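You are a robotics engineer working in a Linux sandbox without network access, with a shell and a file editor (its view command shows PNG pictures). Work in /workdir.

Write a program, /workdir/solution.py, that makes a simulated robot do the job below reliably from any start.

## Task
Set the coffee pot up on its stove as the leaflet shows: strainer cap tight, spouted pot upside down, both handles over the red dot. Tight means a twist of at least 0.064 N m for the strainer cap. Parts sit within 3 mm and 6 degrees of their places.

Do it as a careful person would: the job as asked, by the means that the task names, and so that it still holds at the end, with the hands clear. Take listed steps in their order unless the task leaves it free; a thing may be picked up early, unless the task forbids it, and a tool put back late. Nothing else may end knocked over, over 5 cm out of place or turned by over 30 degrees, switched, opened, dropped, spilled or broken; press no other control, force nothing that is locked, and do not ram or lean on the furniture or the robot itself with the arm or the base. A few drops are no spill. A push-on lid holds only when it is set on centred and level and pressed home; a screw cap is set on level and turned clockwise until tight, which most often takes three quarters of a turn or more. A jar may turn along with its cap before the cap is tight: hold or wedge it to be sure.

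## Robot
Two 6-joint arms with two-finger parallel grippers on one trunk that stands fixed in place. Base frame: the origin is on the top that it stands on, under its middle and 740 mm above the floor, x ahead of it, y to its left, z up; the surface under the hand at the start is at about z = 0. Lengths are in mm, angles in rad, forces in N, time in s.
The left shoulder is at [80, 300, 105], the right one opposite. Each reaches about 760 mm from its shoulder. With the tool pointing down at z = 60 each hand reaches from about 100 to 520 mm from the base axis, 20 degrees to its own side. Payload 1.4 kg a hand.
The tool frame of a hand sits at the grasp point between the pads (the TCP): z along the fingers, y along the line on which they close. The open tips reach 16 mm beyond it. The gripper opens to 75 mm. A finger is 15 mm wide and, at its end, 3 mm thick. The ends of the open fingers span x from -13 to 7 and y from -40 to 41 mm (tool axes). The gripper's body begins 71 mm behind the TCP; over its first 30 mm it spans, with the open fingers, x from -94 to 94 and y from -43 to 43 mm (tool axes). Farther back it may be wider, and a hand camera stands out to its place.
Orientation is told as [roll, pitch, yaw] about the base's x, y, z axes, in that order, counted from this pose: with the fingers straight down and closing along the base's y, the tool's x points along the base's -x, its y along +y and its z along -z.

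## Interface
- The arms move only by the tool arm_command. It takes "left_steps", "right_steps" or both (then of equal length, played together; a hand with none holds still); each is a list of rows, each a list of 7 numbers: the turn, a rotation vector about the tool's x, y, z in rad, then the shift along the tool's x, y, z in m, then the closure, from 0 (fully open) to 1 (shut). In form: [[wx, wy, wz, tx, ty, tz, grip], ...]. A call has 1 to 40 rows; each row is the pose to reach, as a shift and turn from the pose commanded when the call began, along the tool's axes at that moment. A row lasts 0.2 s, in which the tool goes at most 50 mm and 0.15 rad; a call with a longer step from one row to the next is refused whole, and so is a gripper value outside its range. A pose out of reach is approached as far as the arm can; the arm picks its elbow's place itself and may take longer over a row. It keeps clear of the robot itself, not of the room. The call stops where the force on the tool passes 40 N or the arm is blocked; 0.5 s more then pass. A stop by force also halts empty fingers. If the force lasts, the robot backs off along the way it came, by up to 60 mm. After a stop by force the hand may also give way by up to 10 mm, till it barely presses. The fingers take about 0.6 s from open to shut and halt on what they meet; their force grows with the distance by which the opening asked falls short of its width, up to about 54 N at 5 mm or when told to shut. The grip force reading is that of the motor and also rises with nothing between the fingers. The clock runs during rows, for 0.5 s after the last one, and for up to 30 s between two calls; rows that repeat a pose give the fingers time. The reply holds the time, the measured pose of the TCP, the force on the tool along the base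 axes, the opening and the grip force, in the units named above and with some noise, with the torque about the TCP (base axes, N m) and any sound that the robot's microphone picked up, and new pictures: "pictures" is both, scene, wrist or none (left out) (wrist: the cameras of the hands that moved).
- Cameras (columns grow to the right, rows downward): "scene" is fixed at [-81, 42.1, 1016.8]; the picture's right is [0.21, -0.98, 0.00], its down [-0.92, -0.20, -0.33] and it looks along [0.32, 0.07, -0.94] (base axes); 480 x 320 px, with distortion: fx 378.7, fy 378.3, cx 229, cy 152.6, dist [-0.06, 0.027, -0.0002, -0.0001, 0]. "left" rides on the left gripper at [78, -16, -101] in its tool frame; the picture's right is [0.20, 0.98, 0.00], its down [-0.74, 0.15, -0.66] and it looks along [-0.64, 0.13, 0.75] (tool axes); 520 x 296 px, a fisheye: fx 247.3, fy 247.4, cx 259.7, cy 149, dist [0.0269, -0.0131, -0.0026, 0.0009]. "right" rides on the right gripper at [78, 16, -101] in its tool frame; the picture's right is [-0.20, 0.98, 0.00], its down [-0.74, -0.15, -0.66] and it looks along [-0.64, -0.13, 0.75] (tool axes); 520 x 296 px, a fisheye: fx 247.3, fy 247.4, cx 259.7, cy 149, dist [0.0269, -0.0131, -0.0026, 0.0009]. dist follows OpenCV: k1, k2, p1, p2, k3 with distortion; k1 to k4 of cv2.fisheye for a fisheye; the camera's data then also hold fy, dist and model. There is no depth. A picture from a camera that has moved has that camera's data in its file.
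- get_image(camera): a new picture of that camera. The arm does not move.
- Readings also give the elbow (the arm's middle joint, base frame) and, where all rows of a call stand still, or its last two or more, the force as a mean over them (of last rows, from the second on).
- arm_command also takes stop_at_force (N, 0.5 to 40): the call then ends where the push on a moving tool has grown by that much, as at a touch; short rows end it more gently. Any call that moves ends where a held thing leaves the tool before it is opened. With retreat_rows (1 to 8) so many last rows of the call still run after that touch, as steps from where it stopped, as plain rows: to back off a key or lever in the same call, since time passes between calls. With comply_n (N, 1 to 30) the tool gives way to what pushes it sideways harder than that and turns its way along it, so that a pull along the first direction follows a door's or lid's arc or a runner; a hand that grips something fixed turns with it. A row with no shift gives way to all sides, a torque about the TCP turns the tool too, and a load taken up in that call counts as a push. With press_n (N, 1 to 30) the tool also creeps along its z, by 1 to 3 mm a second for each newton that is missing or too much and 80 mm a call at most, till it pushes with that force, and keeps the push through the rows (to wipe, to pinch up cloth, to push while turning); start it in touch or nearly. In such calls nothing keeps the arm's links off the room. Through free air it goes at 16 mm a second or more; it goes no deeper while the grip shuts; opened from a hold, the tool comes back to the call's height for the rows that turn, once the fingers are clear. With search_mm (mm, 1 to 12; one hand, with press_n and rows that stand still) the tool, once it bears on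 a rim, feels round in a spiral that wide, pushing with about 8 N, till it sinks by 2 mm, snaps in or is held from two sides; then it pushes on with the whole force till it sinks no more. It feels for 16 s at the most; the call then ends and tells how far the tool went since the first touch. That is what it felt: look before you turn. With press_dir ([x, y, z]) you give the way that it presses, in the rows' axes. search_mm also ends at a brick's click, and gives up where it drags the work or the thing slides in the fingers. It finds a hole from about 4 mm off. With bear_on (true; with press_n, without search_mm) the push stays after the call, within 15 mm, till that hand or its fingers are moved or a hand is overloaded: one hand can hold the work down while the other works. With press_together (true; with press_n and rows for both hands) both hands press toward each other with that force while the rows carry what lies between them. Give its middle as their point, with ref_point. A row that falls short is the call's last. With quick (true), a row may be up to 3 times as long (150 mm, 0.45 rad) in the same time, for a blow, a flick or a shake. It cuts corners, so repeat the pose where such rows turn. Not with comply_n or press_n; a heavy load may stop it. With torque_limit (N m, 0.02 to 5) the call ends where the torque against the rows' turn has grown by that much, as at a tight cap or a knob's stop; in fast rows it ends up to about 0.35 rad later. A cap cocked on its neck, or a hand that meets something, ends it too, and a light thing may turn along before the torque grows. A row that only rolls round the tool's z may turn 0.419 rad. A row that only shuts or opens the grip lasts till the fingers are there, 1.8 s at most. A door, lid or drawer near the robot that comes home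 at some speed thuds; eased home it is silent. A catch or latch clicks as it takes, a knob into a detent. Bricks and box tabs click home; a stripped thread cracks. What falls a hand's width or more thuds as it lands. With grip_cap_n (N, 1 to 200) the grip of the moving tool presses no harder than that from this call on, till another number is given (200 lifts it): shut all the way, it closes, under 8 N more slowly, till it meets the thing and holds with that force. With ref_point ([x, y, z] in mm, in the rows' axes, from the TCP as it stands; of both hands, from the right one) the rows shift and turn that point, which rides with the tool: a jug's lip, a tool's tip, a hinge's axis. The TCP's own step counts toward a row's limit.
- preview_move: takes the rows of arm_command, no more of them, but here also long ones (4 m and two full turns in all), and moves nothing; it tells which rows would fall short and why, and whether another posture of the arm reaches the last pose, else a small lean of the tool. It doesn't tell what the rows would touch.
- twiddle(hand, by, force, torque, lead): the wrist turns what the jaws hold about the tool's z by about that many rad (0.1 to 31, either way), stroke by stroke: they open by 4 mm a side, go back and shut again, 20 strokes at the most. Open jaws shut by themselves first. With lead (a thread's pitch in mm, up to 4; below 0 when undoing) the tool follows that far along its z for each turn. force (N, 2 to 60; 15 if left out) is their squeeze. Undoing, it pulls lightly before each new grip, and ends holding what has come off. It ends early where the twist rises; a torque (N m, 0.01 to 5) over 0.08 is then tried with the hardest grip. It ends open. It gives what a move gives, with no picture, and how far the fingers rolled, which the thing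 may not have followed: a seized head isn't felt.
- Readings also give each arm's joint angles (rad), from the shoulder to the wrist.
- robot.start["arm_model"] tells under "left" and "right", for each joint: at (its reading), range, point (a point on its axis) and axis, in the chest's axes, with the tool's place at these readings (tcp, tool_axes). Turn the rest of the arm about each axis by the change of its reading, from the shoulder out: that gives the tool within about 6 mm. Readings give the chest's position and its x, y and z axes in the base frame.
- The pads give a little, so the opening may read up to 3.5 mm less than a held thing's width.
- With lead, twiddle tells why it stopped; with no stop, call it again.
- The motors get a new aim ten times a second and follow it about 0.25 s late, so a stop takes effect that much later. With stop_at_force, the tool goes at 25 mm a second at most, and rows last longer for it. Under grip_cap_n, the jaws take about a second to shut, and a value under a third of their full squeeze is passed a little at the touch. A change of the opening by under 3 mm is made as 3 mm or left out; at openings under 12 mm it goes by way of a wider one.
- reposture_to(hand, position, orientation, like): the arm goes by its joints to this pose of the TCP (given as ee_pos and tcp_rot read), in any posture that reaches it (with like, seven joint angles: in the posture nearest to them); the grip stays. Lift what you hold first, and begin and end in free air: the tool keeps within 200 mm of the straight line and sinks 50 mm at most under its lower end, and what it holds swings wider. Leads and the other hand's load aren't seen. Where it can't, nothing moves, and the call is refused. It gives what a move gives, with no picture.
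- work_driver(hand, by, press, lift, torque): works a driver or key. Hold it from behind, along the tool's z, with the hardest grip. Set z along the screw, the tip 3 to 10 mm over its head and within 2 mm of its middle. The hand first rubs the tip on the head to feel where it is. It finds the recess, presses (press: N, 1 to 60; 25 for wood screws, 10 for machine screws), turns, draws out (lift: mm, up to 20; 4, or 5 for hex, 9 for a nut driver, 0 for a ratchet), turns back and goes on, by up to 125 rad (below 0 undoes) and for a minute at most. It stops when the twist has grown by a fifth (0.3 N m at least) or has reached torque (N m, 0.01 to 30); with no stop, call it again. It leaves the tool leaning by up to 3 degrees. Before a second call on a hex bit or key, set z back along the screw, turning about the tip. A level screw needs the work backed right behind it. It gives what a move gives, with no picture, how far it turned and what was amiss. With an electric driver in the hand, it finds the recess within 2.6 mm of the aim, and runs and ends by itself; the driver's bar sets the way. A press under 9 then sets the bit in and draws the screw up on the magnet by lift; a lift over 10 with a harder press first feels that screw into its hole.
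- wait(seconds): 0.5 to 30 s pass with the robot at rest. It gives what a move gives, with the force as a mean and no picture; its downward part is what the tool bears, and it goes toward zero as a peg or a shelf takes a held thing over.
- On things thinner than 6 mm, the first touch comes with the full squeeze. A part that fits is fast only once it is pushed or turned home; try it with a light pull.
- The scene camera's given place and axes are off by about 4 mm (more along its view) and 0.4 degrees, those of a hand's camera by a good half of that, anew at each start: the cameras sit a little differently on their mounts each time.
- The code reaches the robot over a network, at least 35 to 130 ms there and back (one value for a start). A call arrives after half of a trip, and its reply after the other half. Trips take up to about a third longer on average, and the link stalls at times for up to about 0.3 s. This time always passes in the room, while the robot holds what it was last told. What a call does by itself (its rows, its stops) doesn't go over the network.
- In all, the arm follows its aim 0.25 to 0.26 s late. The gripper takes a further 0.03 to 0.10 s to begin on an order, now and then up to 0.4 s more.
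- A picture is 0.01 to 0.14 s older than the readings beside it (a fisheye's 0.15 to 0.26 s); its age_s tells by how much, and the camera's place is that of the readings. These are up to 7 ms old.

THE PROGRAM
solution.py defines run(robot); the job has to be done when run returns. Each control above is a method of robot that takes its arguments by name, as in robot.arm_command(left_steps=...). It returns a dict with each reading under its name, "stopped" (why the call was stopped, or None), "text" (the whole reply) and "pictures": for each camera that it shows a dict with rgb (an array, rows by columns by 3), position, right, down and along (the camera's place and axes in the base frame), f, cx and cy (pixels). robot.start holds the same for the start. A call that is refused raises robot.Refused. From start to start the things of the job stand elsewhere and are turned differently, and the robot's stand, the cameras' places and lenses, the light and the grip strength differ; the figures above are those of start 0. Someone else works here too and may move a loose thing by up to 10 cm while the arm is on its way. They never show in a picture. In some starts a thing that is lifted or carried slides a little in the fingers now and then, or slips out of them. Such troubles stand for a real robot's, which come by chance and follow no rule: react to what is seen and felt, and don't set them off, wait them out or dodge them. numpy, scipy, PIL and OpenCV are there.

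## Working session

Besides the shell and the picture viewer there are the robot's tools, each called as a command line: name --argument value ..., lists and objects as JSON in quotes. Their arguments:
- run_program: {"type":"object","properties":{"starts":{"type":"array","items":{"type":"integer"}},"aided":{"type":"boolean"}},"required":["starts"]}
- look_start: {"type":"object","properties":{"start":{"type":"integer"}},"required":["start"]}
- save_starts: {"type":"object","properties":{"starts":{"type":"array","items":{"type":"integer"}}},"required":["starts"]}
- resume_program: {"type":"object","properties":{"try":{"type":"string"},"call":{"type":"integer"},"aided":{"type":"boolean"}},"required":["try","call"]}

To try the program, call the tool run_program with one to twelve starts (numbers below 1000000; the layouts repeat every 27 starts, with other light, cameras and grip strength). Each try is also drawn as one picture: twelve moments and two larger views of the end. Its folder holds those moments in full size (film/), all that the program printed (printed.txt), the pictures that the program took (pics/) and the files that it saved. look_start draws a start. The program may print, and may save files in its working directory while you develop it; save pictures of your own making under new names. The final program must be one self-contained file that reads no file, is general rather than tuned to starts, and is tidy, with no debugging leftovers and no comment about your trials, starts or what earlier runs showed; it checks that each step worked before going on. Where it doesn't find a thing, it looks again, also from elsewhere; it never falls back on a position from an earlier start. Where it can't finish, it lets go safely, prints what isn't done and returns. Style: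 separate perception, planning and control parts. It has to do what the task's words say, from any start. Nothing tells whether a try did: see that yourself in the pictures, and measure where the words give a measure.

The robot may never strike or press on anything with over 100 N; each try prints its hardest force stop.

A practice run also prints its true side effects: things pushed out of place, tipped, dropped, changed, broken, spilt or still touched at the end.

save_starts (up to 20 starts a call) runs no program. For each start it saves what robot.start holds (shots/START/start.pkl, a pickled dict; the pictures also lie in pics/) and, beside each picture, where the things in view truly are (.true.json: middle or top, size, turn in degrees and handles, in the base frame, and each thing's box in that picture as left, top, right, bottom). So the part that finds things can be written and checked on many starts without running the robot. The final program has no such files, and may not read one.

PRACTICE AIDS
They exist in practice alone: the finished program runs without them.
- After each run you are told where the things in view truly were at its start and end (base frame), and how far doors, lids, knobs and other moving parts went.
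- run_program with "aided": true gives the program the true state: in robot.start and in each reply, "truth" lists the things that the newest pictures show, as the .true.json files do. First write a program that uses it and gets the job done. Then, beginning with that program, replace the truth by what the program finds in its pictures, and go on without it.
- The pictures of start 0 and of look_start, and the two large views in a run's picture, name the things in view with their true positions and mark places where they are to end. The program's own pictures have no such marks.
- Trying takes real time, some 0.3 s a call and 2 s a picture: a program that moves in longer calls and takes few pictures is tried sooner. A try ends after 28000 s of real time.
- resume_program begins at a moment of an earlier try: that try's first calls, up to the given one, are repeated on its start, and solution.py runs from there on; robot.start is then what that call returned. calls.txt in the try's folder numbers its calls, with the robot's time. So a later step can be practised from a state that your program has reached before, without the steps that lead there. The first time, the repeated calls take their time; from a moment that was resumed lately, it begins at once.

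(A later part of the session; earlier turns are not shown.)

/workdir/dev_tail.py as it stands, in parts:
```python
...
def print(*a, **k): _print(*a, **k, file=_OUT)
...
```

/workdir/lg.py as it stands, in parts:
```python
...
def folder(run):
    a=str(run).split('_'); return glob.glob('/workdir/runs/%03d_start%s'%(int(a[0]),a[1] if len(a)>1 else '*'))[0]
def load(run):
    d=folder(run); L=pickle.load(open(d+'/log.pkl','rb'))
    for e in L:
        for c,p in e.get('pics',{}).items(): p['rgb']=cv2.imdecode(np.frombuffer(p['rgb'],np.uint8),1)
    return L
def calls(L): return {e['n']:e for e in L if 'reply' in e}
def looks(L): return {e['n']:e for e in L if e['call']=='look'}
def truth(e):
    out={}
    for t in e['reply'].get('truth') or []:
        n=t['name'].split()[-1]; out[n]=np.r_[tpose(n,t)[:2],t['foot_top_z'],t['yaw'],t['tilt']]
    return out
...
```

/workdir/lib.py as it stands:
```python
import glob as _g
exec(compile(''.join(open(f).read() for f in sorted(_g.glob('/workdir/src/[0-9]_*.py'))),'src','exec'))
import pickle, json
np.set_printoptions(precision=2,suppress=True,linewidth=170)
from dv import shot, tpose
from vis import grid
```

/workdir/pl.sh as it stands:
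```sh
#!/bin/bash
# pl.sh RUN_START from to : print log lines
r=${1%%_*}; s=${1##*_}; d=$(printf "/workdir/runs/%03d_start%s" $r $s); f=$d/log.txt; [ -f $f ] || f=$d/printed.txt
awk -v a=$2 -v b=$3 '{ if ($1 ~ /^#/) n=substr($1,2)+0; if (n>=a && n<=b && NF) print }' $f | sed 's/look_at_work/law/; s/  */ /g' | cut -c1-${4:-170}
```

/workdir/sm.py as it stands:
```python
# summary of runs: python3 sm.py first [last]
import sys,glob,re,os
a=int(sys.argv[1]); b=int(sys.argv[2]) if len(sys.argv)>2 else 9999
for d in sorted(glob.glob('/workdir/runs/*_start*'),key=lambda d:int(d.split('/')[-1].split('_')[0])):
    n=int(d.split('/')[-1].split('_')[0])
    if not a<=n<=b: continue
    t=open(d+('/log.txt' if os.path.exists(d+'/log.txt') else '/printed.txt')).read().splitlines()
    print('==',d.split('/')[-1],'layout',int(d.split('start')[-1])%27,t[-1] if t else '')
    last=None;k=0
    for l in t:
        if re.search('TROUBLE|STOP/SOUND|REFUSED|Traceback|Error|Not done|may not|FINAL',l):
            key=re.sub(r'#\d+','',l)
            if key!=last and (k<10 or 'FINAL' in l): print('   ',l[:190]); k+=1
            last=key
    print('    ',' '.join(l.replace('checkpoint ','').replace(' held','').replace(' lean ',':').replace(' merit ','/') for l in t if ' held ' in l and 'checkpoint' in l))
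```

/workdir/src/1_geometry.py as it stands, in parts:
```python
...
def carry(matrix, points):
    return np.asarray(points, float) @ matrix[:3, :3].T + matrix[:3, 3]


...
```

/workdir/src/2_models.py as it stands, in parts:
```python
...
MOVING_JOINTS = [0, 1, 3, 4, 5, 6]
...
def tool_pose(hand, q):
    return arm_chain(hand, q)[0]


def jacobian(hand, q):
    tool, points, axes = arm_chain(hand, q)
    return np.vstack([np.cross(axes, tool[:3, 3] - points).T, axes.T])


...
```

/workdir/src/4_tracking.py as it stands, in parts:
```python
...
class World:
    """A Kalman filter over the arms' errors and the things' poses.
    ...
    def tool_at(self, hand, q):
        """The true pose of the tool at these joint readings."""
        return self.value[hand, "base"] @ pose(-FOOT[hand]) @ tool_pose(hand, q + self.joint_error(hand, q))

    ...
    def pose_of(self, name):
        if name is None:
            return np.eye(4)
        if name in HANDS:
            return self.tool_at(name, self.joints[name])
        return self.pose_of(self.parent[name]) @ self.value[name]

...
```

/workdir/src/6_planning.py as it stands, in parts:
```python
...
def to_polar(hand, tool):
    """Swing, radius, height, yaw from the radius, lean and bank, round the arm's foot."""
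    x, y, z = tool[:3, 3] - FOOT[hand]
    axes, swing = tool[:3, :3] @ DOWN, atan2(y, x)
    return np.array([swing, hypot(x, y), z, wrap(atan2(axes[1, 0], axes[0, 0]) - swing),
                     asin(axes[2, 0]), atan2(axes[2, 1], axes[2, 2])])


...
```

run_program --starts '[2,4,6,7]' --aided true

```text
start 2: the program ran to its end; ended at 541 s after 210 calls; force stops 0; side effects: none; picture: runs/028_start2/film.png
truly, at the start (base frame, mm): spirit stove middle [200.0, -3.0, 34.0], turned -29.0 degrees; brass burner middle [382.0, 7.0, 12.0], turned 130.0 degrees; water boiler middle [265.0, 200.0, 30.0], turned 175.0 degrees; coffee basket middle [434.0, 244.0, 34.0], turned -159.0 degrees; spouted pot middle [361.0, -299.0, 30.0], turned -157.0 degrees; strainer cap middle [309.0, 412.0, 6.0], turned -91.0 degrees; leaflet middle [606.0, 40.0, 133.0], turned -89.0 degrees
truly, at the end (base frame, mm): spirit stove middle [200.0, -3.0, 34.0], turned -29.0 degrees; brass burner middle [181.0, 8.0, 28.0], turned 11.0 degrees; water boiler middle [207.0, -7.0, 86.0], turned -29.0 degrees; coffee basket middle [180.0, 7.0, 100.0], turned 91.0 degrees; spouted pot middle [192.0, 0.0, 149.0], turned -29.0 degrees; strainer cap middle [180.0, 7.0, 131.0], turned -152.0 degrees
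END [] 0 troubles

start 4: the program ran to its end; ended at 511 s after 194 calls; force stops 0; side effects: none; picture: runs/028_start4/film.png
truly, at the start (base frame, mm): spirit stove middle [101.0, -118.0, 34.0], turned 176.0 degrees; brass burner middle [319.0, -102.0, 12.0], turned -10.0 degrees; water boiler middle [272.0, 188.0, 30.0], turned -138.0 degrees; coffee basket middle [501.0, 218.0, 34.0], turned 147.0 degrees; spouted pot middle [340.0, -229.0, 30.0], turned 65.0 degrees; strainer cap middle [305.0, 307.0, 6.0], turned -69.0 degrees; leaflet middle [531.0, -104.0, 133.0], turned -89.0 degrees
truly, at the end (base frame, mm): spirit stove middle [101.0, -118.0, 34.0], turned 176.0 degrees; brass burner middle [122.0, -120.0, 28.0], turned -14.0 degrees; water boiler middle [91.0, -117.0, 86.0], turned 173.0 degrees; coffee basket middle [121.0, -121.0, 100.0], turned 60.0 degrees; spouted pot middle [107.0, -120.0, 149.0], turned 176.0 degrees; strainer cap middle [121.0, -121.0, 130.0], turned 167.0 degrees; leaflet middle [531.0, -104.0, 133.0], turned -89.0 degrees
END [] 0 troubles

start 6: the program ran to its end; ended at 576 s after 223 calls; force stops 0; side effects: none; picture: runs/028_start6/film.png
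truly, at the start (base frame, mm): spirit stove middle [297.0, -1.0, 34.0], turned 4.0 degrees; brass burner middle [408.0, 98.0, 12.0], turned -101.0 degrees; water boiler middle [212.0, 214.0, 30.0], turned -153.0 degrees; coffee basket middle [234.0, 458.0, 34.0], turned 75.0 degrees; spouted pot middle [233.0, -237.0, 30.0], turned -99.0 degrees; strainer cap middle [445.0, 399.0, 6.0], turned -71.0 degrees; leaflet middle [621.0, 114.0, 133.0], turned -80.0 degrees
truly, at the end (base frame, mm): spirit stove middle [297.0, -1.0, 34.0], turned 4.0 degrees; brass burner middle [276.0, -2.0, 28.0], turned 173.0 degrees; water boiler middle [305.0, 0.0, 86.0], turned 4.0 degrees; coffee basket middle [275.0, -2.0, 100.0], turned 22.0 degrees; spouted pot middle [290.0, -2.0, 149.0], turned 5.0 degrees
END [] 0 troubles

start 7: the program ran to its end; ended at 526 s after 201 calls; force stops 0; side effects: none; picture: runs/028_start7/film.png
truly, at the start (base frame, mm): spirit stove middle [161.0, -1.0, 34.0], turned 145.0 degrees; brass burner middle [447.0, -306.0, 12.0], turned 169.0 degrees; water boiler middle [380.0, 316.0, 30.0], turned 169.0 degrees; coffee basket middle [133.0, 174.0, 34.0], turned 4.0 degrees; spouted pot middle [288.0, -233.0, 30.0], turned 130.0 degrees; strainer cap middle [218.0, 179.0, 6.0], turned -104.0 degrees; leaflet middle [522.0, 24.0, 133.0], turned -98.0 degrees
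truly, at the end (base frame, mm): spirit stove middle [161.0, -1.0, 34.0], turned 145.0 degrees; brass burner middle [178.0, -12.0, 28.0], turned -136.0 degrees; water boiler middle [154.0, 5.0, 86.0], turned 144.0 degrees; coffee basket middle [178.0, -12.0, 100.0], turned 1.0 degrees; spouted pot middle [166.0, -3.0, 149.0], turned 145.0 degrees; strainer cap middle [178.0, -12.0, 130.0], turned 164.0 degrees
END [] 0 troubles
```

```bash
cd /workdir; python3 sm.py 28; ./pl.sh 28_2 0 999 150 | grep -v "press twist" | sed -n '14,200p'
```

```text
== 028_start7 layout 7 END []
    FINAL bur 1.5/16/y0/t0 boi 0.8/56/y-1/t0 bas 1.5/66/y-0/t0 cap 1.5/124/y0/t0 pot 2.1/119/y0/t0 calls 200
     #29 burner right:0.38/34 #50 boiler left:0.12/34 #68 basket right:0.38/30 #89 cap left:0.25/31 #187 pot right:0.25/26
== 028_start6 layout 6 END []
    FINAL bur 0.7/16/y0/t0 boi 0.6/56/y0/t0 bas 0.7/66/y0/t0 cap 0.7/124/y-0/t0 pot 0.8/119/y1/t0 calls 222
     #28 burner left:0.38/34 #50 boiler left:0.12/29 #68 basket left:0.38/30 #90 cap left:0.25/30 #209 pot left:0.52/27
== 028_start2 layout 2 END []
    FINAL bur 0.6/16/y0/t0 boi 0.5/56/y0/t0 bas 1.3/66/y0/t0 cap 1.3/125/y-0/t0 pot 1.9/119/y0/t0 calls 209
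     #25 burner left:0.38/34 #48 boiler left:0.12/34 #69 basket left:0.25/32 #90 cap left:0.12/32 #194 pot right:0.52/26
== 028_start4 layout 4 END []
    FINAL bur 0.7/16/y0/t0 boi 2.0/56/y-3/t0 bas 2.1/66/y-0/t0 cap 2.1/124/y-0/t0 pot 1.8/119/y0/t0 calls 193
     #25 burner right:0.38/34 #46 boiler left:0.25/31 #62 basket left:0.38/28 #82 cap left:0.38/28 #182 pot right:0.38/22
#20 check l burner | bur 1.00/32/0 boi 1.00/26/2 bas 0.89/92/2 
#21 check l burner | bur 1.00/32/1 bas 0.83/92/2 
#22 check l burner | bur 1.00/32/1 bas 0.57/44/1 
#24 grip l burner | bur 1.00/32/3 bas 0.59/44/0 
#25 lift l burner | bur 1.00/32/0 bas 0.86/92/0 
#25 checkpoint burner held left lean 0.38 merit 34
#26 law l burner,stove | bur 1.00/32/0 sto 0.97/103/3 MISS [ 2.1 2.3 64.1] y-0.0 t0.0 true [ 1.7 2.7 65. ] y0 t0
#27 law l burner,stove | bur 1.00/32/0 sto 0.94/101/2 MISS [-0.7 1.1 56.7] y-0.0 t0.3 true [-0.9 1.3 57. ] y0 t0
#28 law l burner,stove | bur 1.00/32/0 sto 0.95/99/7 MISS [ 0.7 0.6 53.3] y-0.0 t0.2 true [ 0.9 0. 54. ] y0 t0
#29 law l burner,stove | bur 1.00/32/0 sto 0.95/100/0 MISS [ 0.8 -0.1 54.5] y-0.0 t0.1 true [ 0.9 0. 55. ] y0 t0
#30 law l burner,stove | bur 1.00/32/0 sto 0.97/98/0 MISS [-1.1 1.2 53.5] y-0.0 t0.1 true [-0.9 1.3 54. ] y0 t0
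#31 law l burner,stove | bur 1.00/32/0 sto 0.97/98/0 MISS [-1. 1.1 53.5] y-0.0 t0.1 true [-0.9 1.3 54. ] y0 t0
#32 law l burner,stove | bur 1.00/32/0 sto 0.97/98/2 MISS [-1. 1.2 53.5] y-0.0 t0.2 true [-0.9 1.3 54. ] y0 t0
#33 law l burner,stove | bur 1.00/32/0 sto 0.97/99/1 MISS [ 0.7 -0.1 53.3] y-0.0 t0.0 true [ 0.9 0. 54. ] y0 t0
#34 law l burner,stove | bur 1.00/32/0 sto 0.97/97/1 MISS [ 0.3 0.1 45.9] y-0.0 t0.1 true [ 0.9 0. 47. ] y0 t0
#35 law l burner,stove | bur 1.00/32/0 sto 0.99/96/0 MISS [-0.2 0.4 39.6] y-0.0 t0.1 true [-0.5 0.4 40. ] y0 t0
#36 law l burner,stove | bur 1.00/32/0 sto 0.99/94/1 MISS [-0.5 0.4 29. ] y-0.0 t0.2 true [-0.5 0.4 30. ] y0 t0
#37 law l burner,stove | bur 1.00/32/0 sto 1.00/96/2 MISS [ 0.5 1.2 18.6] y-0.0 t0.5 true [ 0.4 0.9 20. ] y0 t0
#38 law l burner,stove | bur 1.00/32/0 sto 0.97/97/0 MISS [0.1 0.9 8.4] y-0.0 t0.3 true [0.4 0.9 9. ] y0 t0
#39 law l burner,stove | bur 1.00/32/0 sto 0.91/98/3 MISS [ 0.1 -0.3 -1.1] y-0.0 t0.1 true [ 0. -0.5 0. ] y0 t0
#42 leave_on_stove l burner | bur 1.00/32/0 sto 0.98/96/1 MISS [ 0.1 0.4 -0. ] y-0.0 t0.0 true [ 0. -0.5 0. ] y0 t0
#42 checkpoint the boiler on the posts
#43 check l boiler | boi 1.00/85/0 bas 0.66/91/2 cap 0.98/56/1 
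#44 check l boiler | boi 1.00/87/1 bas 0.84/77/1 cap 1.00/44/0 
#45 check l boiler | boi 0.78/80/2 cap 0.94/34/0 
#47 grip l boiler | boi 0.58/58/1 boi 1.00/58/1 cap 0.98/49/0 
#48 lift l boiler | boi 0.58/58/0 boi 0.58/58/0 bas 0.95/38/0 cap 0.89/64/1 
#48 checkpoint boiler held left lean 0.12 merit 34
#50 law l boiler,stove | boi 0.79/58/1 boi 0.79/58/0 sto 1.00/33/0 MISS [-1.1 1.3 23.6] y0.2 t2.5 true [ 0.4 1. 20. ] y3 t3
#51 law l boiler,stove | boi 0.79/58/0 boi 0.79/58/0 sto 1.00/34/1 MISS [-0.2 0.6 18.7] y0.0 t2.1 true [ 1.7 0.7 15. ] y3 t2
#52 law l boiler,stove | boi 0.79/58/0 boi 0.77/58/0 sto 1.00/31/0 MISS [-0.3 0.6 13.6] y-0.1 t2.1 true [ 0.8 0.7 10. ] y2 t2
#53 law l boiler,stove | boi 0.80/58/0 boi 0.80/58/0 sto 0.84/31/5 MISS [ 0.8 0.2 14.7] y0.0 t2.1 true [ 2.2 0.3 11. ] y2 t2
#54 law l boiler,stove | boi 0.77/58/0 boi 0.78/59/0 sto 1.00/30/1 MISS [-0.7 1. 4.8] y-0.1 t2.2 true [0.8 0.7 1. ] y2 t2
#55 law l boiler,stove | boi 0.79/58/0 boi 0.79/58/0 sto 1.00/29/0 MISS [-0.2 0.5 0.3] y0.1 t1.9 true [ 0.9 0.2 -2. ] y3 t2
#58 leave_on_stove l boiler | boi 0.75/84/1 boi 0.86/84/0 sto 0.88/40/0 MISS [0.2 0.2 0.1] y0.2 t0.0 true [-0. -0.3 0. ] y3 t0
#59 checkpoint the basket in the boiler
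#61 check l basket | bas 0.93/86/0 cap 1.00/11/1 
#62 check l basket | bas 0.69/86/0 
#63 check l basket | bas 0.79/86/1 
#64 home_in l basket | bas 0.84/86/3 
#65 home_in l basket | bas 0.71/86/38 bas 0.70/86/1 
#66 home_in l basket | bas 0.64/86/21 
#68 grip l basket | bas 0.70/77/1 bas 0.67/78/2 
#69 lift l basket | bas 0.66/68/9 bas 0.72/69/2 
#69 checkpoint basket held left lean 0.25 merit 32
#70 law l basket,boiler | bas 0.81/70/4 boi 0.94/33/0 sto 1.00/15/0 MISS [ 0.7 2. 60.6] y-0.0 t1.0 true [ 1.3 1.7 60. ] y0 t1
#71 law l basket,boiler | bas 0.79/70/1 bas 0.79/70/0 boi 0.91/34/3 sto 0.95/20/0 MISS [-0.5 -0.2 56.4] y-0.0 t0.4 true [-0.8 -0.6 56. ] y0 t1
#72 law l basket,boiler | bas 0.79/70/0 bas 0.80/70/0 boi 0.89/35/0 sto 1.00/20/0 MISS [-0.9 0.4 51.7] y-0.0 t0.3 true [-0.4 0.7 52. ] y0 t1
#73 law l basket,boiler | bas 0.80/70/0 boi 0.94/36/1 sto 0.86/21/0 MISS [-0.9 0.1 52.4] y-0.0 t0.1 true [-0.4 0.7 53. ] y0 t0
#74 law l basket,boiler | bas 0.81/70/0 boi 0.91/33/0 sto 1.00/18/0 MISS [-0.2 1.2 51.7] y-0.0 t0.4 true [-0.4 0.7 52. ] y0 t1
#75 law l basket,boiler | bas 0.81/70/0 boi 0.97/37/0 sto 1.00/20/0 MISS [ 0.7 -0.5 53.4] y-0.0 t0.2 true [ 0. -0.1 54. ] y0 t0
#76 law l basket,boiler | bas 0.80/70/0 boi 1.00/36/0 sto 0.95/20/0 MISS [-0.2 -0. 45.3] y-0.0 t0.1 true [ 0. -0.1 46. ] y0 t0
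#77 law l basket,boiler | bas 0.81/70/0 boi 1.00/37/1 sto 1.00/20/1 MISS [-0.5 0.2 38.3] y-0.0 t0.2 true [ 0.1 -0.7 39. ] y0 t0
#78 law l basket,boiler | bas 0.81/70/0 boi 1.00/39/1 sto 1.00/24/0 MISS [-0.1 0.1 28.2] y-0.0 t0.2 true [-1.3 -0.3 29. ] y0 t0
#79 law l basket,boiler | bas 0.83/70/0 boi 1.00/31/1 sto 0.96/27/0 MISS [-0.1 -0.3 18.4] y-0.0 t0.1 true [-1.3 -0.3 19. ] y0 t0
#80 law l basket,boiler | bas 0.86/70/0 boi 0.93/27/1 sto 0.91/32/0 MISS [-0.3 0.2 7.9] y-0.0 t0.1 true [-0.4 0.2 9. ] y0 t0
#81 law l basket,boiler | bas 0.81/70/0 sto 0.97/36/0 NOT SEEN {'boiler'} MISS [-0.3 0.3 -0.7] y-0.0 t0.1 true [-0.4 0.2 0. ] y0 t0
#84 leave_on_stove l basket | bas 0.85/86/1 sto 0.93/27/0 boi 1.00/21/0 MISS [-0.2 0.1 -0.1] y-0.0 t0.1 true [-0.4 0.2 0. ] y0 t0
#84 checkpoint the cap on the basket
#85 check l cap | cap 0.81/64/1 
#86 check l cap | cap 0.89/64/0 
#87 check l cap | cap 0.86/64/1 
#89 grip l cap | cap 1.00/41/1 
#90 lift l cap | cap 1.00/42/0 
#90 checkpoint cap held left lean 0.12 merit 32
#91 law l cap,basket | cap 1.00/43/0 bas 0.76/50/0 bas 0.82/50/0 sto 0.98/50/1 MISS [ 0.9 -0.1 16.7] y-0.0 t0.1 true [ 0.5 -0.9 15.8] y-0 t1
#92 law l cap,basket | cap 1.00/43/0 bas 0.81/36/0 sto 0.98/51/1 MISS [-0.2 -0. 11.4] y-0.0 t0.1 true [-0.4 -1.4 10.8] y-0 t1
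#93 law l cap,basket | cap 1.00/42/0 bas 0.72/36/1 bas 0.89/36/0 sto 0.98/52/1 MISS [ 0.1 -0.4 7.2] y-0.0 t0.2 true [ 0.5 -0.9 5.8] y-0 t1
#94 law l cap,basket | cap 1.00/42/0 bas 0.83/35/0 sto 0.96/52/2 MISS [0.2 0.1 0.5] y-0.0 t0.4 true [ 0.9 0.5 -0.2] y-0 t0
#97 leave_on_stove l cap | cap 1.00/64/0 sto 0.96/45/1 boi 1.00/18/0 bas 0.94/31/1 MISS [ 0.1 -0. 0.1] y-0.0 t0.1 true [ 0. 0. -0.2] y-0 t0
#97 checkpoint the cap tight
#98 look l cap | cap 0.96/64/0 sto 0.94/50/0 boi 1.00/17/0 bas 1.00/25/1 MISS [0.1 0.1 0.1] y-0.0 t0.1 true [ 0. 0. -0.2] y-0 t0
#99 look l cap | cap 0.98/64/0 sto 0.93/44/0 boi 1.00/14/0 bas 0.72/29/0 MISS [0.1 0.1 0.1] y-0.0 t0.1 true [ 0. 0. -0.2] y-0 t0
#100 home_in l cap | cap 0.98/64/1 sto 0.93/44/0 boi 1.00/14/0 bas 0.72/29/1 MISS [0.1 0.1 0.1] y-0.0 t0.1 true [ 0. 0. -0.2] y-0 t0
#115 look l cap | cap 0.98/64/1 sto 0.89/44/0 boi 1.00/13/0 bas 1.00/26/0 MISS [0.1 0.2 0.3] y-0.0 t0.2 true [ 0. 0. -1.2] y0 t0
#116 home_in l cap | cap 0.97/64/1 sto 0.93/41/0 boi 1.00/12/0 bas 0.96/28/0 MISS [0.1 0.2 0.3] y-0.0 t0.2 true [ 0. 0. -1.2] y0 t0
#131 look l cap | cap 0.97/64/0 sto 0.93/41/1 boi 1.00/11/0 bas 0.79/19/0 MISS [0.1 0.2 0.2] y-0.0 t0.3 true [ 0. 0. -2.2] y-0 t0
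#146 look l cap | cap 0.93/64/0 sto 0.93/40/0 boi 1.00/10/0 bas 0.94/17/0 MISS [ 0.1 0.2 -0. ] y-0.0 t0.4 true [ 0. 0. -4.2] y0 t0
#161 look l cap | cap 0.95/64/0 sto 0.83/42/1 boi 0.70/7/4 bas 0.94/17/0 MISS [0.1 0.2 0.2] y-0.0 t0.3 true [ 0. 0. -5.2] y-0 t0
#173 look l cap | cap 0.82/64/0 sto 0.97/67/1 boi 1.00/12/1 bas 1.00/17/0 MISS [0.1 0.2 0.6] y-0.0 t0.4 true [ 0. 0. -5.2] y-0 t0
#173 checkpoint the boiler's handle over the dot
#174 straighten l boiler | boi 1.00/12/2 sto 0.90/89/2 bas 0.95/20/0 cap 1.00/64/1 MISS [-0.8 0.6 0.1] y-8.7 t-0.1 true [-1.3 -0. 0. ] y-8 t0
#175 check l boiler | boi 1.00/16/0 sto 0.90/48/0 bas 1.00/19/0 cap 0.96/64/1 MISS [-0.9 0.6 0.1] y-8.8 t-0.1 true [-1.3 -0. 0. ] y-8 t0
#176 check l boiler | boi 1.00/14/0 sto 0.96/48/0 bas 1.00/18/1 cap 0.95/64/1 MISS [-0.9 0.6 0.1] y-8.8 t-0.1 true [-1.3 -0. 0. ] y-8 t0
#177 check l boiler | sto 0.80/45/1 bas 0.94/17/0 cap 0.87/54/0 NOT SEEN {'boiler'} MISS [-0.9 0.5 0.1] y-8.8 t-0.1 true [-1.3 -0. 0. ] y-8 t0
#179 grip l boiler | sto 0.80/45/1 cap 0.83/35/1 NOT SEEN {'boiler'} MISS [-0.4 1.3 0.2] y-8.7 t-0.1 true [-0.4 1. 0. ] y-9 t0
#180 law l boiler,stove | sto 0.89/45/0 cap 0.86/35/0 NOT SEEN {'boiler'} MISS [0.3 0.7 1.1] y-0.3 t2.3 true [ 1.8 -0. -3. ] y0 t2
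#181 law l boiler,stove | sto 0.91/44/1 cap 0.89/35/0 NOT SEEN {'boiler'} MISS [-0.6 1.4 1.3] y-0.1 t2.2 true [ 1.3 0.9 -3. ] y0 t2
#182 law l boiler,stove | sto 0.85/46/1 cap 0.91/35/0 NOT SEEN {'boiler'} MISS [0.2 0.3 2. ] y-0.1 t2.1 true [ 1.8 -0. -2. ] y0 t2
#183 law l boiler,stove | sto 0.87/45/1 cap 0.89/35/0 NOT SEEN {'boiler'} MISS [0.3 0.2 0.9] y0.1 t2.0 true [ 1.8 -0. -3. ] y0 t2
#186 leave_on_stove l boiler | boi 1.00/18/0 sto 0.94/48/0 bas 1.00/18/2 cap 0.85/64/0 MISS [-0.5 -0.1 -0. ] y-0.1 t-0.1 true [-0.4 -0.1 0. ] y0 t0
#186 checkpoint the pot on top
#188 check r pot | pot 1.00/83/0 
#189 check r pot | pot 0.99/86/2 
#190 check r pot | pot 0.86/85/2 
#191 home_in r pot | pot 0.80/83/2 
#193 grip r pot | pot 0.88/59/0 
#194 lift r pot | pot 0.73/59/1 pot 0.85/59/0 
#194 checkpoint pot held right lean 0.52 merit 26
#196 law r pot,basket | pot 0.56/59/1 pot 0.59/60/0 bas 0.89/19/1 boi 0.08/13/1 cap 0.96/26/0 MISS [ 2.6 0.2 31. ] y-0.3 t0.4 true [ 2.5 0.3 30. ] y0 
#197 law r pot,basket | pot 0.63/59/0 pot 0.65/59/0 bas 0.89/19/2 boi 0.00/13/1 cap 0.89/18/0 MISS [-1.2 -1.9 25.1] y0.0 t0.4 true [-1.9 -2.4 24. ] y1
#198 law r pot,basket | pot 0.59/59/0 pot 0.59/59/0 bas 0.90/20/0 boi 0.00/13/1 cap 0.73/15/1 MISS [-0.4 -1.8 22.8] y0.3 t0.1 true [-1. -1.9 22. ] y1 
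#199 law r pot,basket | pot 0.58/59/0 pot 0.56/59/0 bas 0.85/20/1 boi 0.31/13/0 MISS [ 0.9 -1.1 21.1] y0.1 t0.1 true [ 1.2 -1.6 20. ] y0 t0
#200 law r pot,basket | pot 0.60/59/0 pot 0.60/60/0 bas 0.90/20/1 boi 0.31/13/1 MISS [ 0.8 -0.8 21.1] y0.1 t0.1 true [ 1.2 -1.6 20. ] y0 t0
#201 law r pot,basket | pot 0.55/59/0 pot 0.57/59/0 bas 1.00/20/0 boi 0.31/13/1 MISS [ 0.8 -0.6 20.9] y0.1 t0.1 true [ 0.7 -0.7 21. ] y0 t0
#202 law r pot,basket | pot 0.59/59/0 pot 0.73/59/0 bas 1.00/19/1 boi 0.12/16/0 MISS [ 0.3 -0.6 13.7] y0.0 t0.0 true [-0.6 -0.6 13. ] y1 t0
#203 law r pot,basket | pot 0.61/59/0 pot 0.69/59/0 bas 0.94/17/0 boi 0.32/19/1 MISS [ 0.1 -0.5 7.5] y0.0 t0.1 true [-0.1 -1.2 7. ] y0 t0
#204 law r pot,basket | pot 0.59/59/0 pot 0.94/58/1 boi 0.45/20/1 NOT SEEN {'basket'} MISS [ 0.1 -0.4 0.4] y-0.1 t0.2 true [-0.6 -0.6 0. ] y1 t0
#207 leave_on_stove r pot | pot 0.99/67/1 MISS [-0.3 -0.2 -0. ] y-0.1 t0.1 true [-0.6 -0.3 0. ] y0 t0
#207 checkpoint the pot's handle over the dot
#208 straighten r pot | pot 1.00/88/1 sto 0.94/78/2 boi 1.00/24/0 MISS [-0.1 -0.2 0. ] y-0.3 t0.1 true [-0.6 -0.3 0. ] y0 t0
FINAL bur 0.6/16/y0/t0 boi 0.5/56/y0/t0 bas 1.3/66/y0/t0 cap 1.3/125/y-0/t0 pot 1.9/119/y0/t0 calls 209
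END []
```

```bash
cd /workdir && cat t_scr.py; cat > t_scr2.py <<'E'
from lg import *
for run in sys.argv[1:]:
    L=pickle.load(open(folder(run)+'/log.pkl','rb')); C=calls(L); prev=None; cum=np.zeros(3); s=''
    for n,e in C.items():
        if 'tighten' not in e['where'] and 'turn<' not in e['where'] and 'grip<' not in e['where'][:5] and not (prev is not None and 'straighten' in e['where']): continue
        if prev is None and 'tighten' not in e['where']: continue
        T=truth(e)
        if e['where'].startswith('turn'):
            h='left' if 'left_steps' in e['args'] else 'right'; s+=' %.2f'%e['reply'][h+'_wrist_torque'][2]
        if all(k in T for k in ('cap','basket','boiler')):
            y=np.array([T[k][4] for k in ('cap','basket','boiler')])
            if prev is not None:
                d=(prev-y+90)%360-90; cum+=d
                if abs(d).max()>0: s+=' [z%d c%d b%d B%d =%d]\n'%(T['cap'][2],*cum,cum[0]-cum[1])
            prev=y
        if 'straighten' in e['where']: break
    print(run); print(s)
E
python3 t_scr2.py 28_2 28_4 28_6 28_7
```

```text
from lg import *
for run in sys.argv[1:]:
    L=load(run); C=calls(L); print('==',run); last=None; tot=0; line=''; b0=None
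    for n,e in C.items():
        if not e['where'].startswith('turn'): 
            if line: print(line); line=''
            continue
        T=truth(e); h='left' if 'left_steps' in e['args'] else 'right'
        if 'cap' not in T or 'basket' not in T: line+=' ?%.2f'%e['reply'][h+'_wrist_torque'][2]; continue
        rel=T['cap'][4]-T['basket'][4]
        if last is not None: tot+=np.degrees(wrap(radians(last-rel)))
        last=rel
        if not line: line='#%d z%.0f boi%s tot%.0f:'%(n,T['cap'][2],'%.0f'%T['boiler'][4] if 'boiler' in T else '?',tot)
        line+=' %.2f/%d'%(e['reply'][h+'_wrist_torque'][2],T['basket'][4])
    print('total',tot,'z',T.get('cap'),'boiler',T.get('boiler'))
28_2
 0.01 [z130 c16 b0 B0 =16]
 0.02 [z130 c33 b0 B0 =33]
 0.02 [z130 c51 b0 B0 =51]
 0.00 [z129 c68 b0 B0 =68]
 -0.01 [z129 c85 b0 B0 =85]
 0.04 [z129 c103 b0 B0 =103]
 0.08 [z129 c120 b0 B0 =120]
 0.11 [z129 c137 b0 B0 =137]
 0.14 [z129 c154 b1 B1 =153]
 -0.03 [z129 c171 b1 B1 =170]
 -0.04 [z128 c188 b1 B1 =187]
 -0.03 [z128 c205 b1 B1 =204]
 0.02 [z128 c223 b1 B1 =222]
 0.08 [z128 c240 b1 B1 =239]
 0.03 [z128 c257 b1 B1 =256]
 0.03 [z128 c274 b1 B1 =273]
 0.09 [z128 c292 b1 B1 =291]
 0.09 [z127 c309 b1 B1 =308]
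 0.04 [z127 c324 b1 B1 =323]
 -0.02 [z127 c341 b1 B1 =340]
 0.02 [z127 c358 b1 B1 =357]
 0.03 [z127 c375 b1 B2 =374]
 0.02 [z127 c392 b1 B2 =391]
 0.07 [z127 c410 b1 B2 =409]
 0.11 [z126 c427 b1 B2 =426]
 0.10 [z126 c444 b1 B2 =443]
 0.08 [z126 c461 b2 B2 =459]
 0.01 [z126 c478 b2 B2 =476]
 0.03 [z126 c495 b2 B2 =493]
 0.01 [z126 c513 b2 B2 =511]
 0.07 [z126 c530 b2 B2 =528]
 0.15 [z125 c547 b2 B2 =545]
 0.20 [z125 c564 b3 B3 =561]
 0.23 [z125 c581 b9 B4 =572]
 0.30 [z125 c598 b22 B6 =576]
 0.27 [z125 c615 b36 B7 =579]
 [z125 c615 b36 B8 =579]
 [z125 c616 b37 B8 =579]
 [z125 c615 b36 B8 =579]
 0.02 [z125 c629 b36 B8 =593]
 0.02 [z125 c646 b36 B8 =610]
 0.08 [z125 c663 b37 B8 =626]
 0.15 [z125 c679 b38 B9 =641]
 0.28 [z124 c696 b42 B9 =654]
 0.23 [z124 c714 b53 B10 =661]
 0.21 [z124 c718 b56 B10 =662]
 [z125 c720 b56 B10 =664]

28_4
 0.08 [z130 c17 b0 B0 =17]
 0.06 [z130 c34 b0 B0 =34]
 0.05 [z130 c52 b0 B0 =52]
 0.06 [z129 c69 b0 B0 =69]
 0.01 [z129 c86 b0 B0 =86]
 0.07 [z129 c103 b0 B0 =103]
 0.07 [z129 c120 b0 B0 =120]
 0.05 [z129 c137 b0 B0 =137]
 0.03 [z129 c154 b0 B0 =154]
 0.05 [z129 c171 b0 B0 =171]
 0.05 [z128 c188 b0 B0 =188]
 0.04 [z128 c205 b0 B0 =205]
 0.07 [z128 c223 b0 B0 =223]
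 0.04 [z128 c239 b0 B0 =239]
 0.03 [z128 c257 b0 B0 =257]
 0.07 [z128 c274 b1 B0 =273]
 0.06 [z128 c291 b1 B0 =290]
 0.08 [z127 c309 b1 B0 =308]
 -0.02 [z127 c326 b1 B0 =325]
 0.05 [z127 c343 b1 B0 =342]
 0.05 [z127 c360 b1 B1 =359]
 0.07 [z127 c377 b1 B1 =376]
 0.02 [z127 c395 b1 B1 =394]
 0.04 [z127 c411 b1 B1 =410]
 0.08 [z126 c427 b1 B1 =426]
 0.06 [z126 c444 b1 B1 =443]
 0.07 [z126 c461 b1 B1 =460]
 0.06 [z126 c478 b1 B1 =477]
 0.04 [z126 c495 b1 B1 =494]
 0.06 [z126 c512 b1 B1 =511]
 0.02 [z126 c529 b1 B1 =528]
 0.07 [z125 c546 b1 B1 =545]
 0.07 [z125 c563 b1 B1 =562]
 0.04 [z125 c580 b1 B1 =579]
 0.07 [z125 c597 b1 B1 =596]
 0.05 [z125 c615 b1 B1 =614]
 0.04 [z125 c632 b1 B1 =631]
 0.05 [z125 c650 b1 B1 =649]
 0.04 [z124 c667 b1 B1 =666]
 0.07 [z124 c684 b1 B1 =683]
 0.05 [z124 c700 b1 B1 =699]
 0.12 [z124 c717 b1 B1 =716]
 0.11 [z124 c721 b1 B1 =720]
 0.17 [z124 c725 b5 B4 =720]
 0.23 [z124 c730 b9 B5 =721]

28_6
 0.02 [z130 c16 b0 B0 =16]
 0.08 [z130 c33 b1 B1 =32]
 0.05 [z130 c50 b1 B1 =49]
 0.03 [z129 c68 b1 B1 =67]
 0.05 [z129 c85 b1 B1 =84]
 0.04 [z129 c102 b1 B1 =101]
 0.00 [z129 c119 b1 B1 =118]
 0.08 [z129 c137 b1 B1 =136]
 0.10 [z129 c154 b1 B1 =153]
 0.07 [z129 c171 b1 B1 =170]
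 0.06 [z128 c188 b1 B1 =187]
 0.04 [z128 c206 b1 B1 =205]
 0.05 [z128 c223 b1 B1 =222]
 0.01 [z128 c240 b1 B1 =239]
 [z128 c241 b1 B1 =240]
 0.06 [z128 c257 b1 B1 =256]
 0.10 [z128 c274 b1 B1 =273]
 0.08 [z128 c292 b1 B1 =291]
 0.06 [z127 c309 b1 B1 =308]
 0.02 [z127 c326 b1 B1 =325]
 0.06 [z127 c343 b1 B1 =342]
 0.04 [z127 c360 b1 B1 =359]
 0.05 [z127 c377 b1 B1 =376]
 0.09 [z127 c394 b1 B1 =393]
 0.10 [z127 c411 b1 B1 =410]
 0.04 [z126 c428 b1 B1 =427]
 0.02 [z126 c445 b2 B1 =443]
 0.03 [z126 c462 b2 B1 =460]
 0.03 [z126 c480 b2 B1 =478]
 [z126 c480 b2 B2 =478]
 0.08 [z126 c497 b2 B2 =495]
 0.11 [z126 c515 b2 B2 =513]
 0.07 [z126 c532 b2 B2 =530]
 0.04 [z125 c549 b2 B2 =547]
 0.03 [z125 c566 b2 B2 =564]
 0.04 [z125 c583 b2 B2 =581]
 0.04 [z125 c601 b2 B2 =599]
 0.07 [z125 c618 b2 B2 =616]
 0.09 [z125 c635 b2 B2 =633]
 0.03 [z125 c652 b2 B2 =650]
 0.06 [z124 c670 b3 B2 =667]
 0.05 [z124 c686 b3 B3 =683]
 0.11 [z124 c703 b3 B3 =700]
 0.19 [z124 c721 b5 B4 =716]
 0.17 [z124 c725 b6 B5 =719]

28_7
 0.00 [z130 c17 b0 B0 =17]
 0.08 [z130 c34 b0 B0 =34]
 0.04 [z130 c51 b0 B0 =51]
 0.05 [z129 c69 b0 B0 =69]
 0.05 [z129 c86 b0 B0 =86]
 0.07 [z129 c103 b0 B0 =103]
 0.05 [z129 c121 b0 B0 =121]
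 0.05 [z129 c138 b1 B0 =137]
 [z129 c138 b0 B0 =138]
 0.03 [z129 c154 b0 B0 =154]
 0.05 [z129 c171 b0 B0 =171]
 0.04 [z128 c189 b1 B0 =188]
 0.08 [z128 c206 b1 B0 =205]
 0.04 [z128 c223 b1 B0 =222]
 0.08 [z128 c240 b1 B0 =239]
 0.02 [z128 c257 b1 B0 =256]
 0.04 [z128 c275 b1 B0 =274]
 0.05 [z128 c291 b1 B0 =290]
 0.09 [z127 c308 b1 B1 =307]
 0.03 [z127 c325 b1 B1 =324]
 0.02 [z127 c343 b1 B1 =342]
 0.04 [z127 c360 b1 B1 =359]
 0.02 [z127 c377 b1 B1 =376]
 0.04 [z127 c394 b1 B1 =393]
 0.04 [z127 c412 b1 B1 =411]
 0.05 [z126 c429 b1 B1 =428]
 0.06 [z126 c446 b1 B1 =445]
 0.01 [z126 c463 b1 B1 =462]
 0.05 [z126 c480 b1 B1 =479]
 0.07 [z126 c497 b1 B1 =496]
 0.09 [z126 c514 b1 B1 =513]
 0.08 [z126 c532 b1 B1 =531]
 0.05 [z125 c549 b1 B1 =548]
 0.05 [z125 c566 b1 B1 =565]
 0.04 [z125 c583 b1 B1 =582]
 0.06 [z125 c601 b1 B1 =600]
 0.04 [z125 c618 b2 B1 =616]
 0.06 [z125 c635 b2 B1 =633]
 0.03 [z125 c652 b2 B1 =650]
 0.03 [z124 c669 b2 B1 =667]
 0.05 [z124 c686 b2 B1 =684]
 [z124 c687 b2 B1 =685]
 [z124 c686 b2 B1 =684]
 0.07 [z124 c703 b2 B2 =701]
 0.10 [z124 c720 b2 B2 =718]
 0.21 [z124 c724 b3 B2 =721]
 0.22 [z124 c728 b8 B3 =720]
```

```bash
cd /workdir && ./pl.sh 28_2 145 173 150; cat > t_scr3.py <<'E'
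from lg import *
run=sys.argv[1]; L=pickle.load(open(folder(run)+'/log.pkl','rb')); C=calls(L); K=looks(L); w=World()
for n,e in C.items():
    if n in K: w.__dict__.update({a:dict(b) for a,b in K[n]['after'].items()})
    if e['where'].startswith(('turn<','grip<tighten')):
        h='left' if 'left_steps' in e['args'] else 'right'; r=e['reply']
        q=np.array(r[h+'_joint angles'])[MOVING_JOINTS]; q=q+np.linalg.pinv(jacobian(h,q)[:3])@(r[h+'_ee_pos']-tool_pose(h,q)[:3,3])
        t=w.tool_at(h,q); T=truth(e); c=w.pose_of('cap')[:3,3]; p=to_polar(h,t)
        tips=carry(t,[(x,y,15.5) for y in(-25.4,25.4) for x in(-4,6.5)])
        print(n,e['where'][:4],'tips z',tips[:,2].round(1),'axis off',(carry(t,(1,0,10.5))-c)[:2].round(1),'lean %.2f bank %.3f'%(p[4],p[5]),'tw %.2f w %.1f'%(r[h+'_wrist_torque'][2],r[h+'_gripper_width']),T['cap'][[0,1,2,5]] if 'cap' in T else '')
E
python3 t_scr3.py 28_2 | tail -42
```

```text
#146 look l cap | cap 0.93/64/0 sto 0.93/40/0 boi 1.00/10/0 bas 0.94/17/0 MISS [ 0.1 0.2 -0. ] y-0.0 t0.4 true [ 0. 0. -4.2] y0 t0
#149 press twist 0.01 lag-twist 0.31 F [-0.2, -0.5, 22.3] err [-3.2 2.6 -6.3]
#150 press twist 0.03 lag-twist 0.32 F [0.6, -0.1, 22.4] err [-1.7 0.9 -6.2]
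#151 press twist 0.01 lag-twist 0.21 F [1.6, -0.8, 21.8] err [-1.5 0.4 -7.1]
#152 press twist 0.07 lag-twist 0.15 F [0.5, -0.8, 21.6] err [-1.7 -0.1 -7.4]
#153 press twist 0.15 lag-twist 0.26 F [0.7, -1.7, 22.5] err [-2. 0. -7.7]
#154 press twist 0.20 lag-twist 0.34 F [0.2, -3.5, 23.1] err [-3. 0.2 -8. ]
#155 press twist 0.23 lag-twist 0.47 F [-0.4, -3.0, 21.7] err [-3. -0.3 -8.3]
#156 press twist 0.30 lag-twist 0.41 F [1.1, -2.1, 21.7] err [-2.8 0.6 -8.4]
#157 press twist 0.27 lag-twist 0.51 F [-0.6, -3.9, 22.5] err [-3.4 1.2 -8.4]
#161 look l cap | cap 0.95/64/0 sto 0.83/42/1 boi 0.70/7/4 bas 0.94/17/0 MISS [0.1 0.2 0.2] y-0.0 t0.3 true [ 0. 0. -5.2] y-0 t0
#164 press twist 0.02 lag-twist 0.37 F [0.6, -0.2, 21.7] err [-2.9 2.2 -7.2]
#165 press twist 0.02 lag-twist 0.34 F [-0.3, 0.0, 21.8] err [-1.7 0.6 -7. ]
#166 press twist 0.08 lag-twist 0.31 F [0.4, -0.1, 23.0] err [-1.2 0. -6.8]
#167 press twist 0.15 lag-twist 0.41 F [0.7, -0.9, 22.7] err [-1.4 -0.2 -6.8]
#168 press twist 0.28 lag-twist 0.40 F [-0.6, -2.0, 22.7] err [-1.9 -0.8 -7.3]
#169 press twist 0.23 lag-twist 0.41 F [-0.2, -2.8, 22.5] err [-2.6 -0.3 -7.4]
#170 press twist 0.21 lag-twist 0.41 F [-0.4, -3.4, 23.4] err [-2.6 0.1 -7.6]
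#173 look l cap | cap 0.82/64/0 sto 0.97/67/1 boi 1.00/12/1 bas 1.00/17/0 MISS [0.1 0.2 0.6] y-0.0 t0.4 true [ 0. 0. -5.2] y-0 t0
#173 checkpoint the boiler's handle over the dot
117 grip tips z [131.9 131.9 132.2 132.2] axis off [-0.8  0.3] lean -0.00 bank 0.004 tw -0.01 w 56.7 [180.   8. 129.   0.]
118 grip tips z [132.1 132.1 132.2 132.2] axis off [-0.9 -0.3] lean -0.00 bank 0.002 tw -0.02 w 49.4 [180.   8. 129.   0.]
119 turn tips z [125.9 126.1 127.2 127.5] axis off [-3.7  2.2] lean -0.03 bank 0.026 tw -0.03 w 49.4 [180.   8. 129.   0.]
120 turn tips z [126.  126.3 126.7 127. ] axis off [-3.1  1.1] lean -0.03 bank 0.014 tw -0.04 w 49.4 [180.   8. 128.   0.]
121 turn tips z [125.9 126.2 126.1 126.3] axis off [-2.9  0.3] lean -0.03 bank 0.003 tw -0.03 w 49.4 [179.   8. 128.   0.]
122 turn tips z [125.2 125.4 125.1 125.3] axis off [-2.7 -0.1] lean -0.02 bank -0.002 tw 0.02 w 49.4 [179.   8. 128.   0.]
123 turn tips z [124.  124.2 123.7 123.9] axis off [-3.4  0.8] lean -0.02 bank -0.007 tw 0.08 w 49.4 [179.   9. 128.   0.]
124 turn tips z [123.9 124.1 123.1 123.2] axis off [-4.1  0.5] lean -0.01 bank -0.017 tw 0.03 w 49.4 [180.   9. 128.   0.]
125 turn tips z [123.6 123.7 122.6 122.7] axis off [-4.4  0.8] lean -0.01 bank -0.020 tw 0.03 w 49.4 [180.   9. 128.   0.]
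126 turn tips z [123.3 123.3 122.1 122. ] axis off [-4.6  1.5] lean 0.00 bank -0.024 tw 0.09 w 49.4 [180.   9. 128.   0.]
127 turn tips z [122.9 122.7 121.4 121.2] axis off [-5.3  2. ] lean 0.01 bank -0.029 tw 0.09 w 49.4 [180.   9. 127.   0.]
132 grip tips z [131.1 131.1 130.9 130.9] axis off [0.5 0.2] lean 0.00 bank -0.003 tw 0.00 w 57.2 [180.   8. 128.   0.]
133 grip tips z [131.2 131.1 131.  131. ] axis off [0.6 0.1] lean 0.00 bank -0.004 tw 0.00 w 49.4 [180.   9. 128.   0.]
134 turn tips z [123.7 124.  124.9 125.1] axis off [-2.7  2.7] lean -0.02 bank 0.022 tw 0.04 w 49.1 [180.   9. 127.   0.]
135 turn tips z [124.3 124.6 124.7 124.9] axis off [-1.8  0.7] lean -0.03 bank 0.008 tw -0.02 w 49.1 [179.   9. 127.   0.]
136 turn tips z [124.6 124.9 124.4 124.7] axis off [-1.7 -0.4] lean -0.03 bank -0.003 tw 0.02 w 49.1 [179.   9. 127.   0.]
137 turn tips z [124.4 124.6 123.8 124. ] axis off [-1.7 -0.6] lean -0.02 bank -0.011 tw 0.03 w 49.1 [180.   9. 127.   0.]
138 turn tips z [124.  124.2 123.1 123.3] axis off [-2.3 -1.1] lean -0.02 bank -0.016 tw 0.02 w 49.1 [180.   9. 127.   0.]
139 turn tips z [123.5 123.5 122.4 122.5] axis off [-3.7 -0.7] lean -0.01 bank -0.021 tw 0.07 w 49.1 [179.   9. 127.   0.]
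140 turn tips z [123.1 123.1 121.8 121.9] axis off [-3.9 -0.2] lean -0.00 bank -0.024 tw 0.11 w 49.1 [180.   9. 126.   0.]
141 turn tips z [122.8 122.7 121.4 121.4] axis off [-4.6  0.3] lean 0.00 bank -0.026 tw 0.10 w 49.1 [180.   9. 126.   0.]
142 turn tips z [122.4 122.3 120.8 120.7] axis off [-5.6  1.4] lean 0.01 bank -0.031 tw 0.08 w 49.1 [180.   9. 126.   0.]
147 grip tips z [129.3 129.3 129.3 129.3] axis off [0.4 0.2] lean 0.00 bank -0.001 tw 0.01 w 56.7 [180.   9. 126.   0.]
148 grip tips z [129.4 129.4 129.3 129.3] axis off [ 0.6 -0.2] lean -0.00 bank -0.003 tw 0.03 w 49.4 [180.   9. 126.   0.]
149 turn tips z [122.3 122.6 123.4 123.8] axis off [-2.9  2.4] lean -0.03 bank 0.023 tw 0.01 w 49.4 [180.   9. 126.   0.]
150 turn tips z [122.7 123.  123.  123.3] axis off [-1.6  0.4] lean -0.03 bank 0.006 tw 0.03 w 49.4 [180.   9. 126.   0.]
151 turn tips z [121.8 122.2 121.8 122.2] axis off [-1.6 -0.1] lean -0.04 bank -0.000 tw 0.01 w 49.4 [180.   9. 126.   0.]
152 turn tips z [121.4 121.8 121.3 121.7] axis off [-1.9 -0.6] lean -0.04 bank -0.002 tw 0.07 w 49.4 [180.   9. 126.   0.]
153 turn tips z [121.1 121.5 120.7 121.1] axis off [-2.4 -0.4] lean -0.04 bank -0.009 tw 0.15 w 49.4 [180.   9. 125.   0.]
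154 turn tips z [120.9 121.1 120.2 120.4] axis off [-3.5 -0.2] lean -0.02 bank -0.014 tw 0.20 w 49.4 [180.   9. 125.   0.]
155 turn tips z [120.6 120.8 119.7 119.9] axis off [-3.7 -0.6] lean -0.02 bank -0.018 tw 0.23 w 49.4 [180.   9. 125.   0.]
156 turn tips z [120.4 120.5 119.6 119.6] axis off [-3.5  0.5] lean -0.01 bank -0.017 tw 0.30 w 49.4 [181.   9. 125.   0.]
157 turn tips z [120.4 120.4 119.3 119.3] axis off [-4.2  1.2] lean 0.00 bank -0.023 tw 0.27 w 49.4 [181.   9. 125.   0.]
162 grip tips z [128.4 128.3 128.2 128.2] axis off [ 0.8 -0.3] lean 0.00 bank -0.002 tw -0.02 w 56.4 [180.   9. 125.   0.]
163 grip tips z [128.4 128.4 128.3 128.3] axis off [ 0.9 -0.5] lean 0.00 bank -0.002 tw -0.04 w 49.4 [180.   8. 125.   0.]
164 turn tips z [120.3 120.5 121.6 121.8] axis off [-2.4  1.7] lean -0.02 bank 0.025 tw 0.02 w 49.1 [180.   8. 125.   0.]
165 turn tips z [120.7 120.9 121.3 121.5] axis off [-1.4 -0.1] lean -0.02 bank 0.012 tw 0.02 w 49.1 [180.   8. 125.   0.]
166 turn tips z [121.  121.2 121.2 121.4] axis off [-1.3 -0.9] lean -0.02 bank 0.004 tw 0.08 w 49.1 [180.   9. 125.   0.]
167 turn tips z [120.9 121.2 120.8 121.1] axis off [-1.8 -1.1] lean -0.02 bank -0.002 tw 0.15 w 49.1 [180.   9. 125.   0.]
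168 turn tips z [120.4 120.7 120.1 120.3] axis off [-2.5 -1.6] lean -0.02 bank -0.007 tw 0.28 w 49.1 [180.   9. 124.   0.]
169 turn tips z [120.3 120.4 119.7 119.9] axis off [-3.5 -1. ] lean -0.01 bank -0.011 tw 0.23 w 49.1 [180.   9. 124.   0.]
170 turn tips z [120.1 120.2 119.7 119.7] axis off [-3.5 -0.5] lean -0.01 bank -0.008 tw 0.21 w 49.1 [180.   9. 124.   0.]
```

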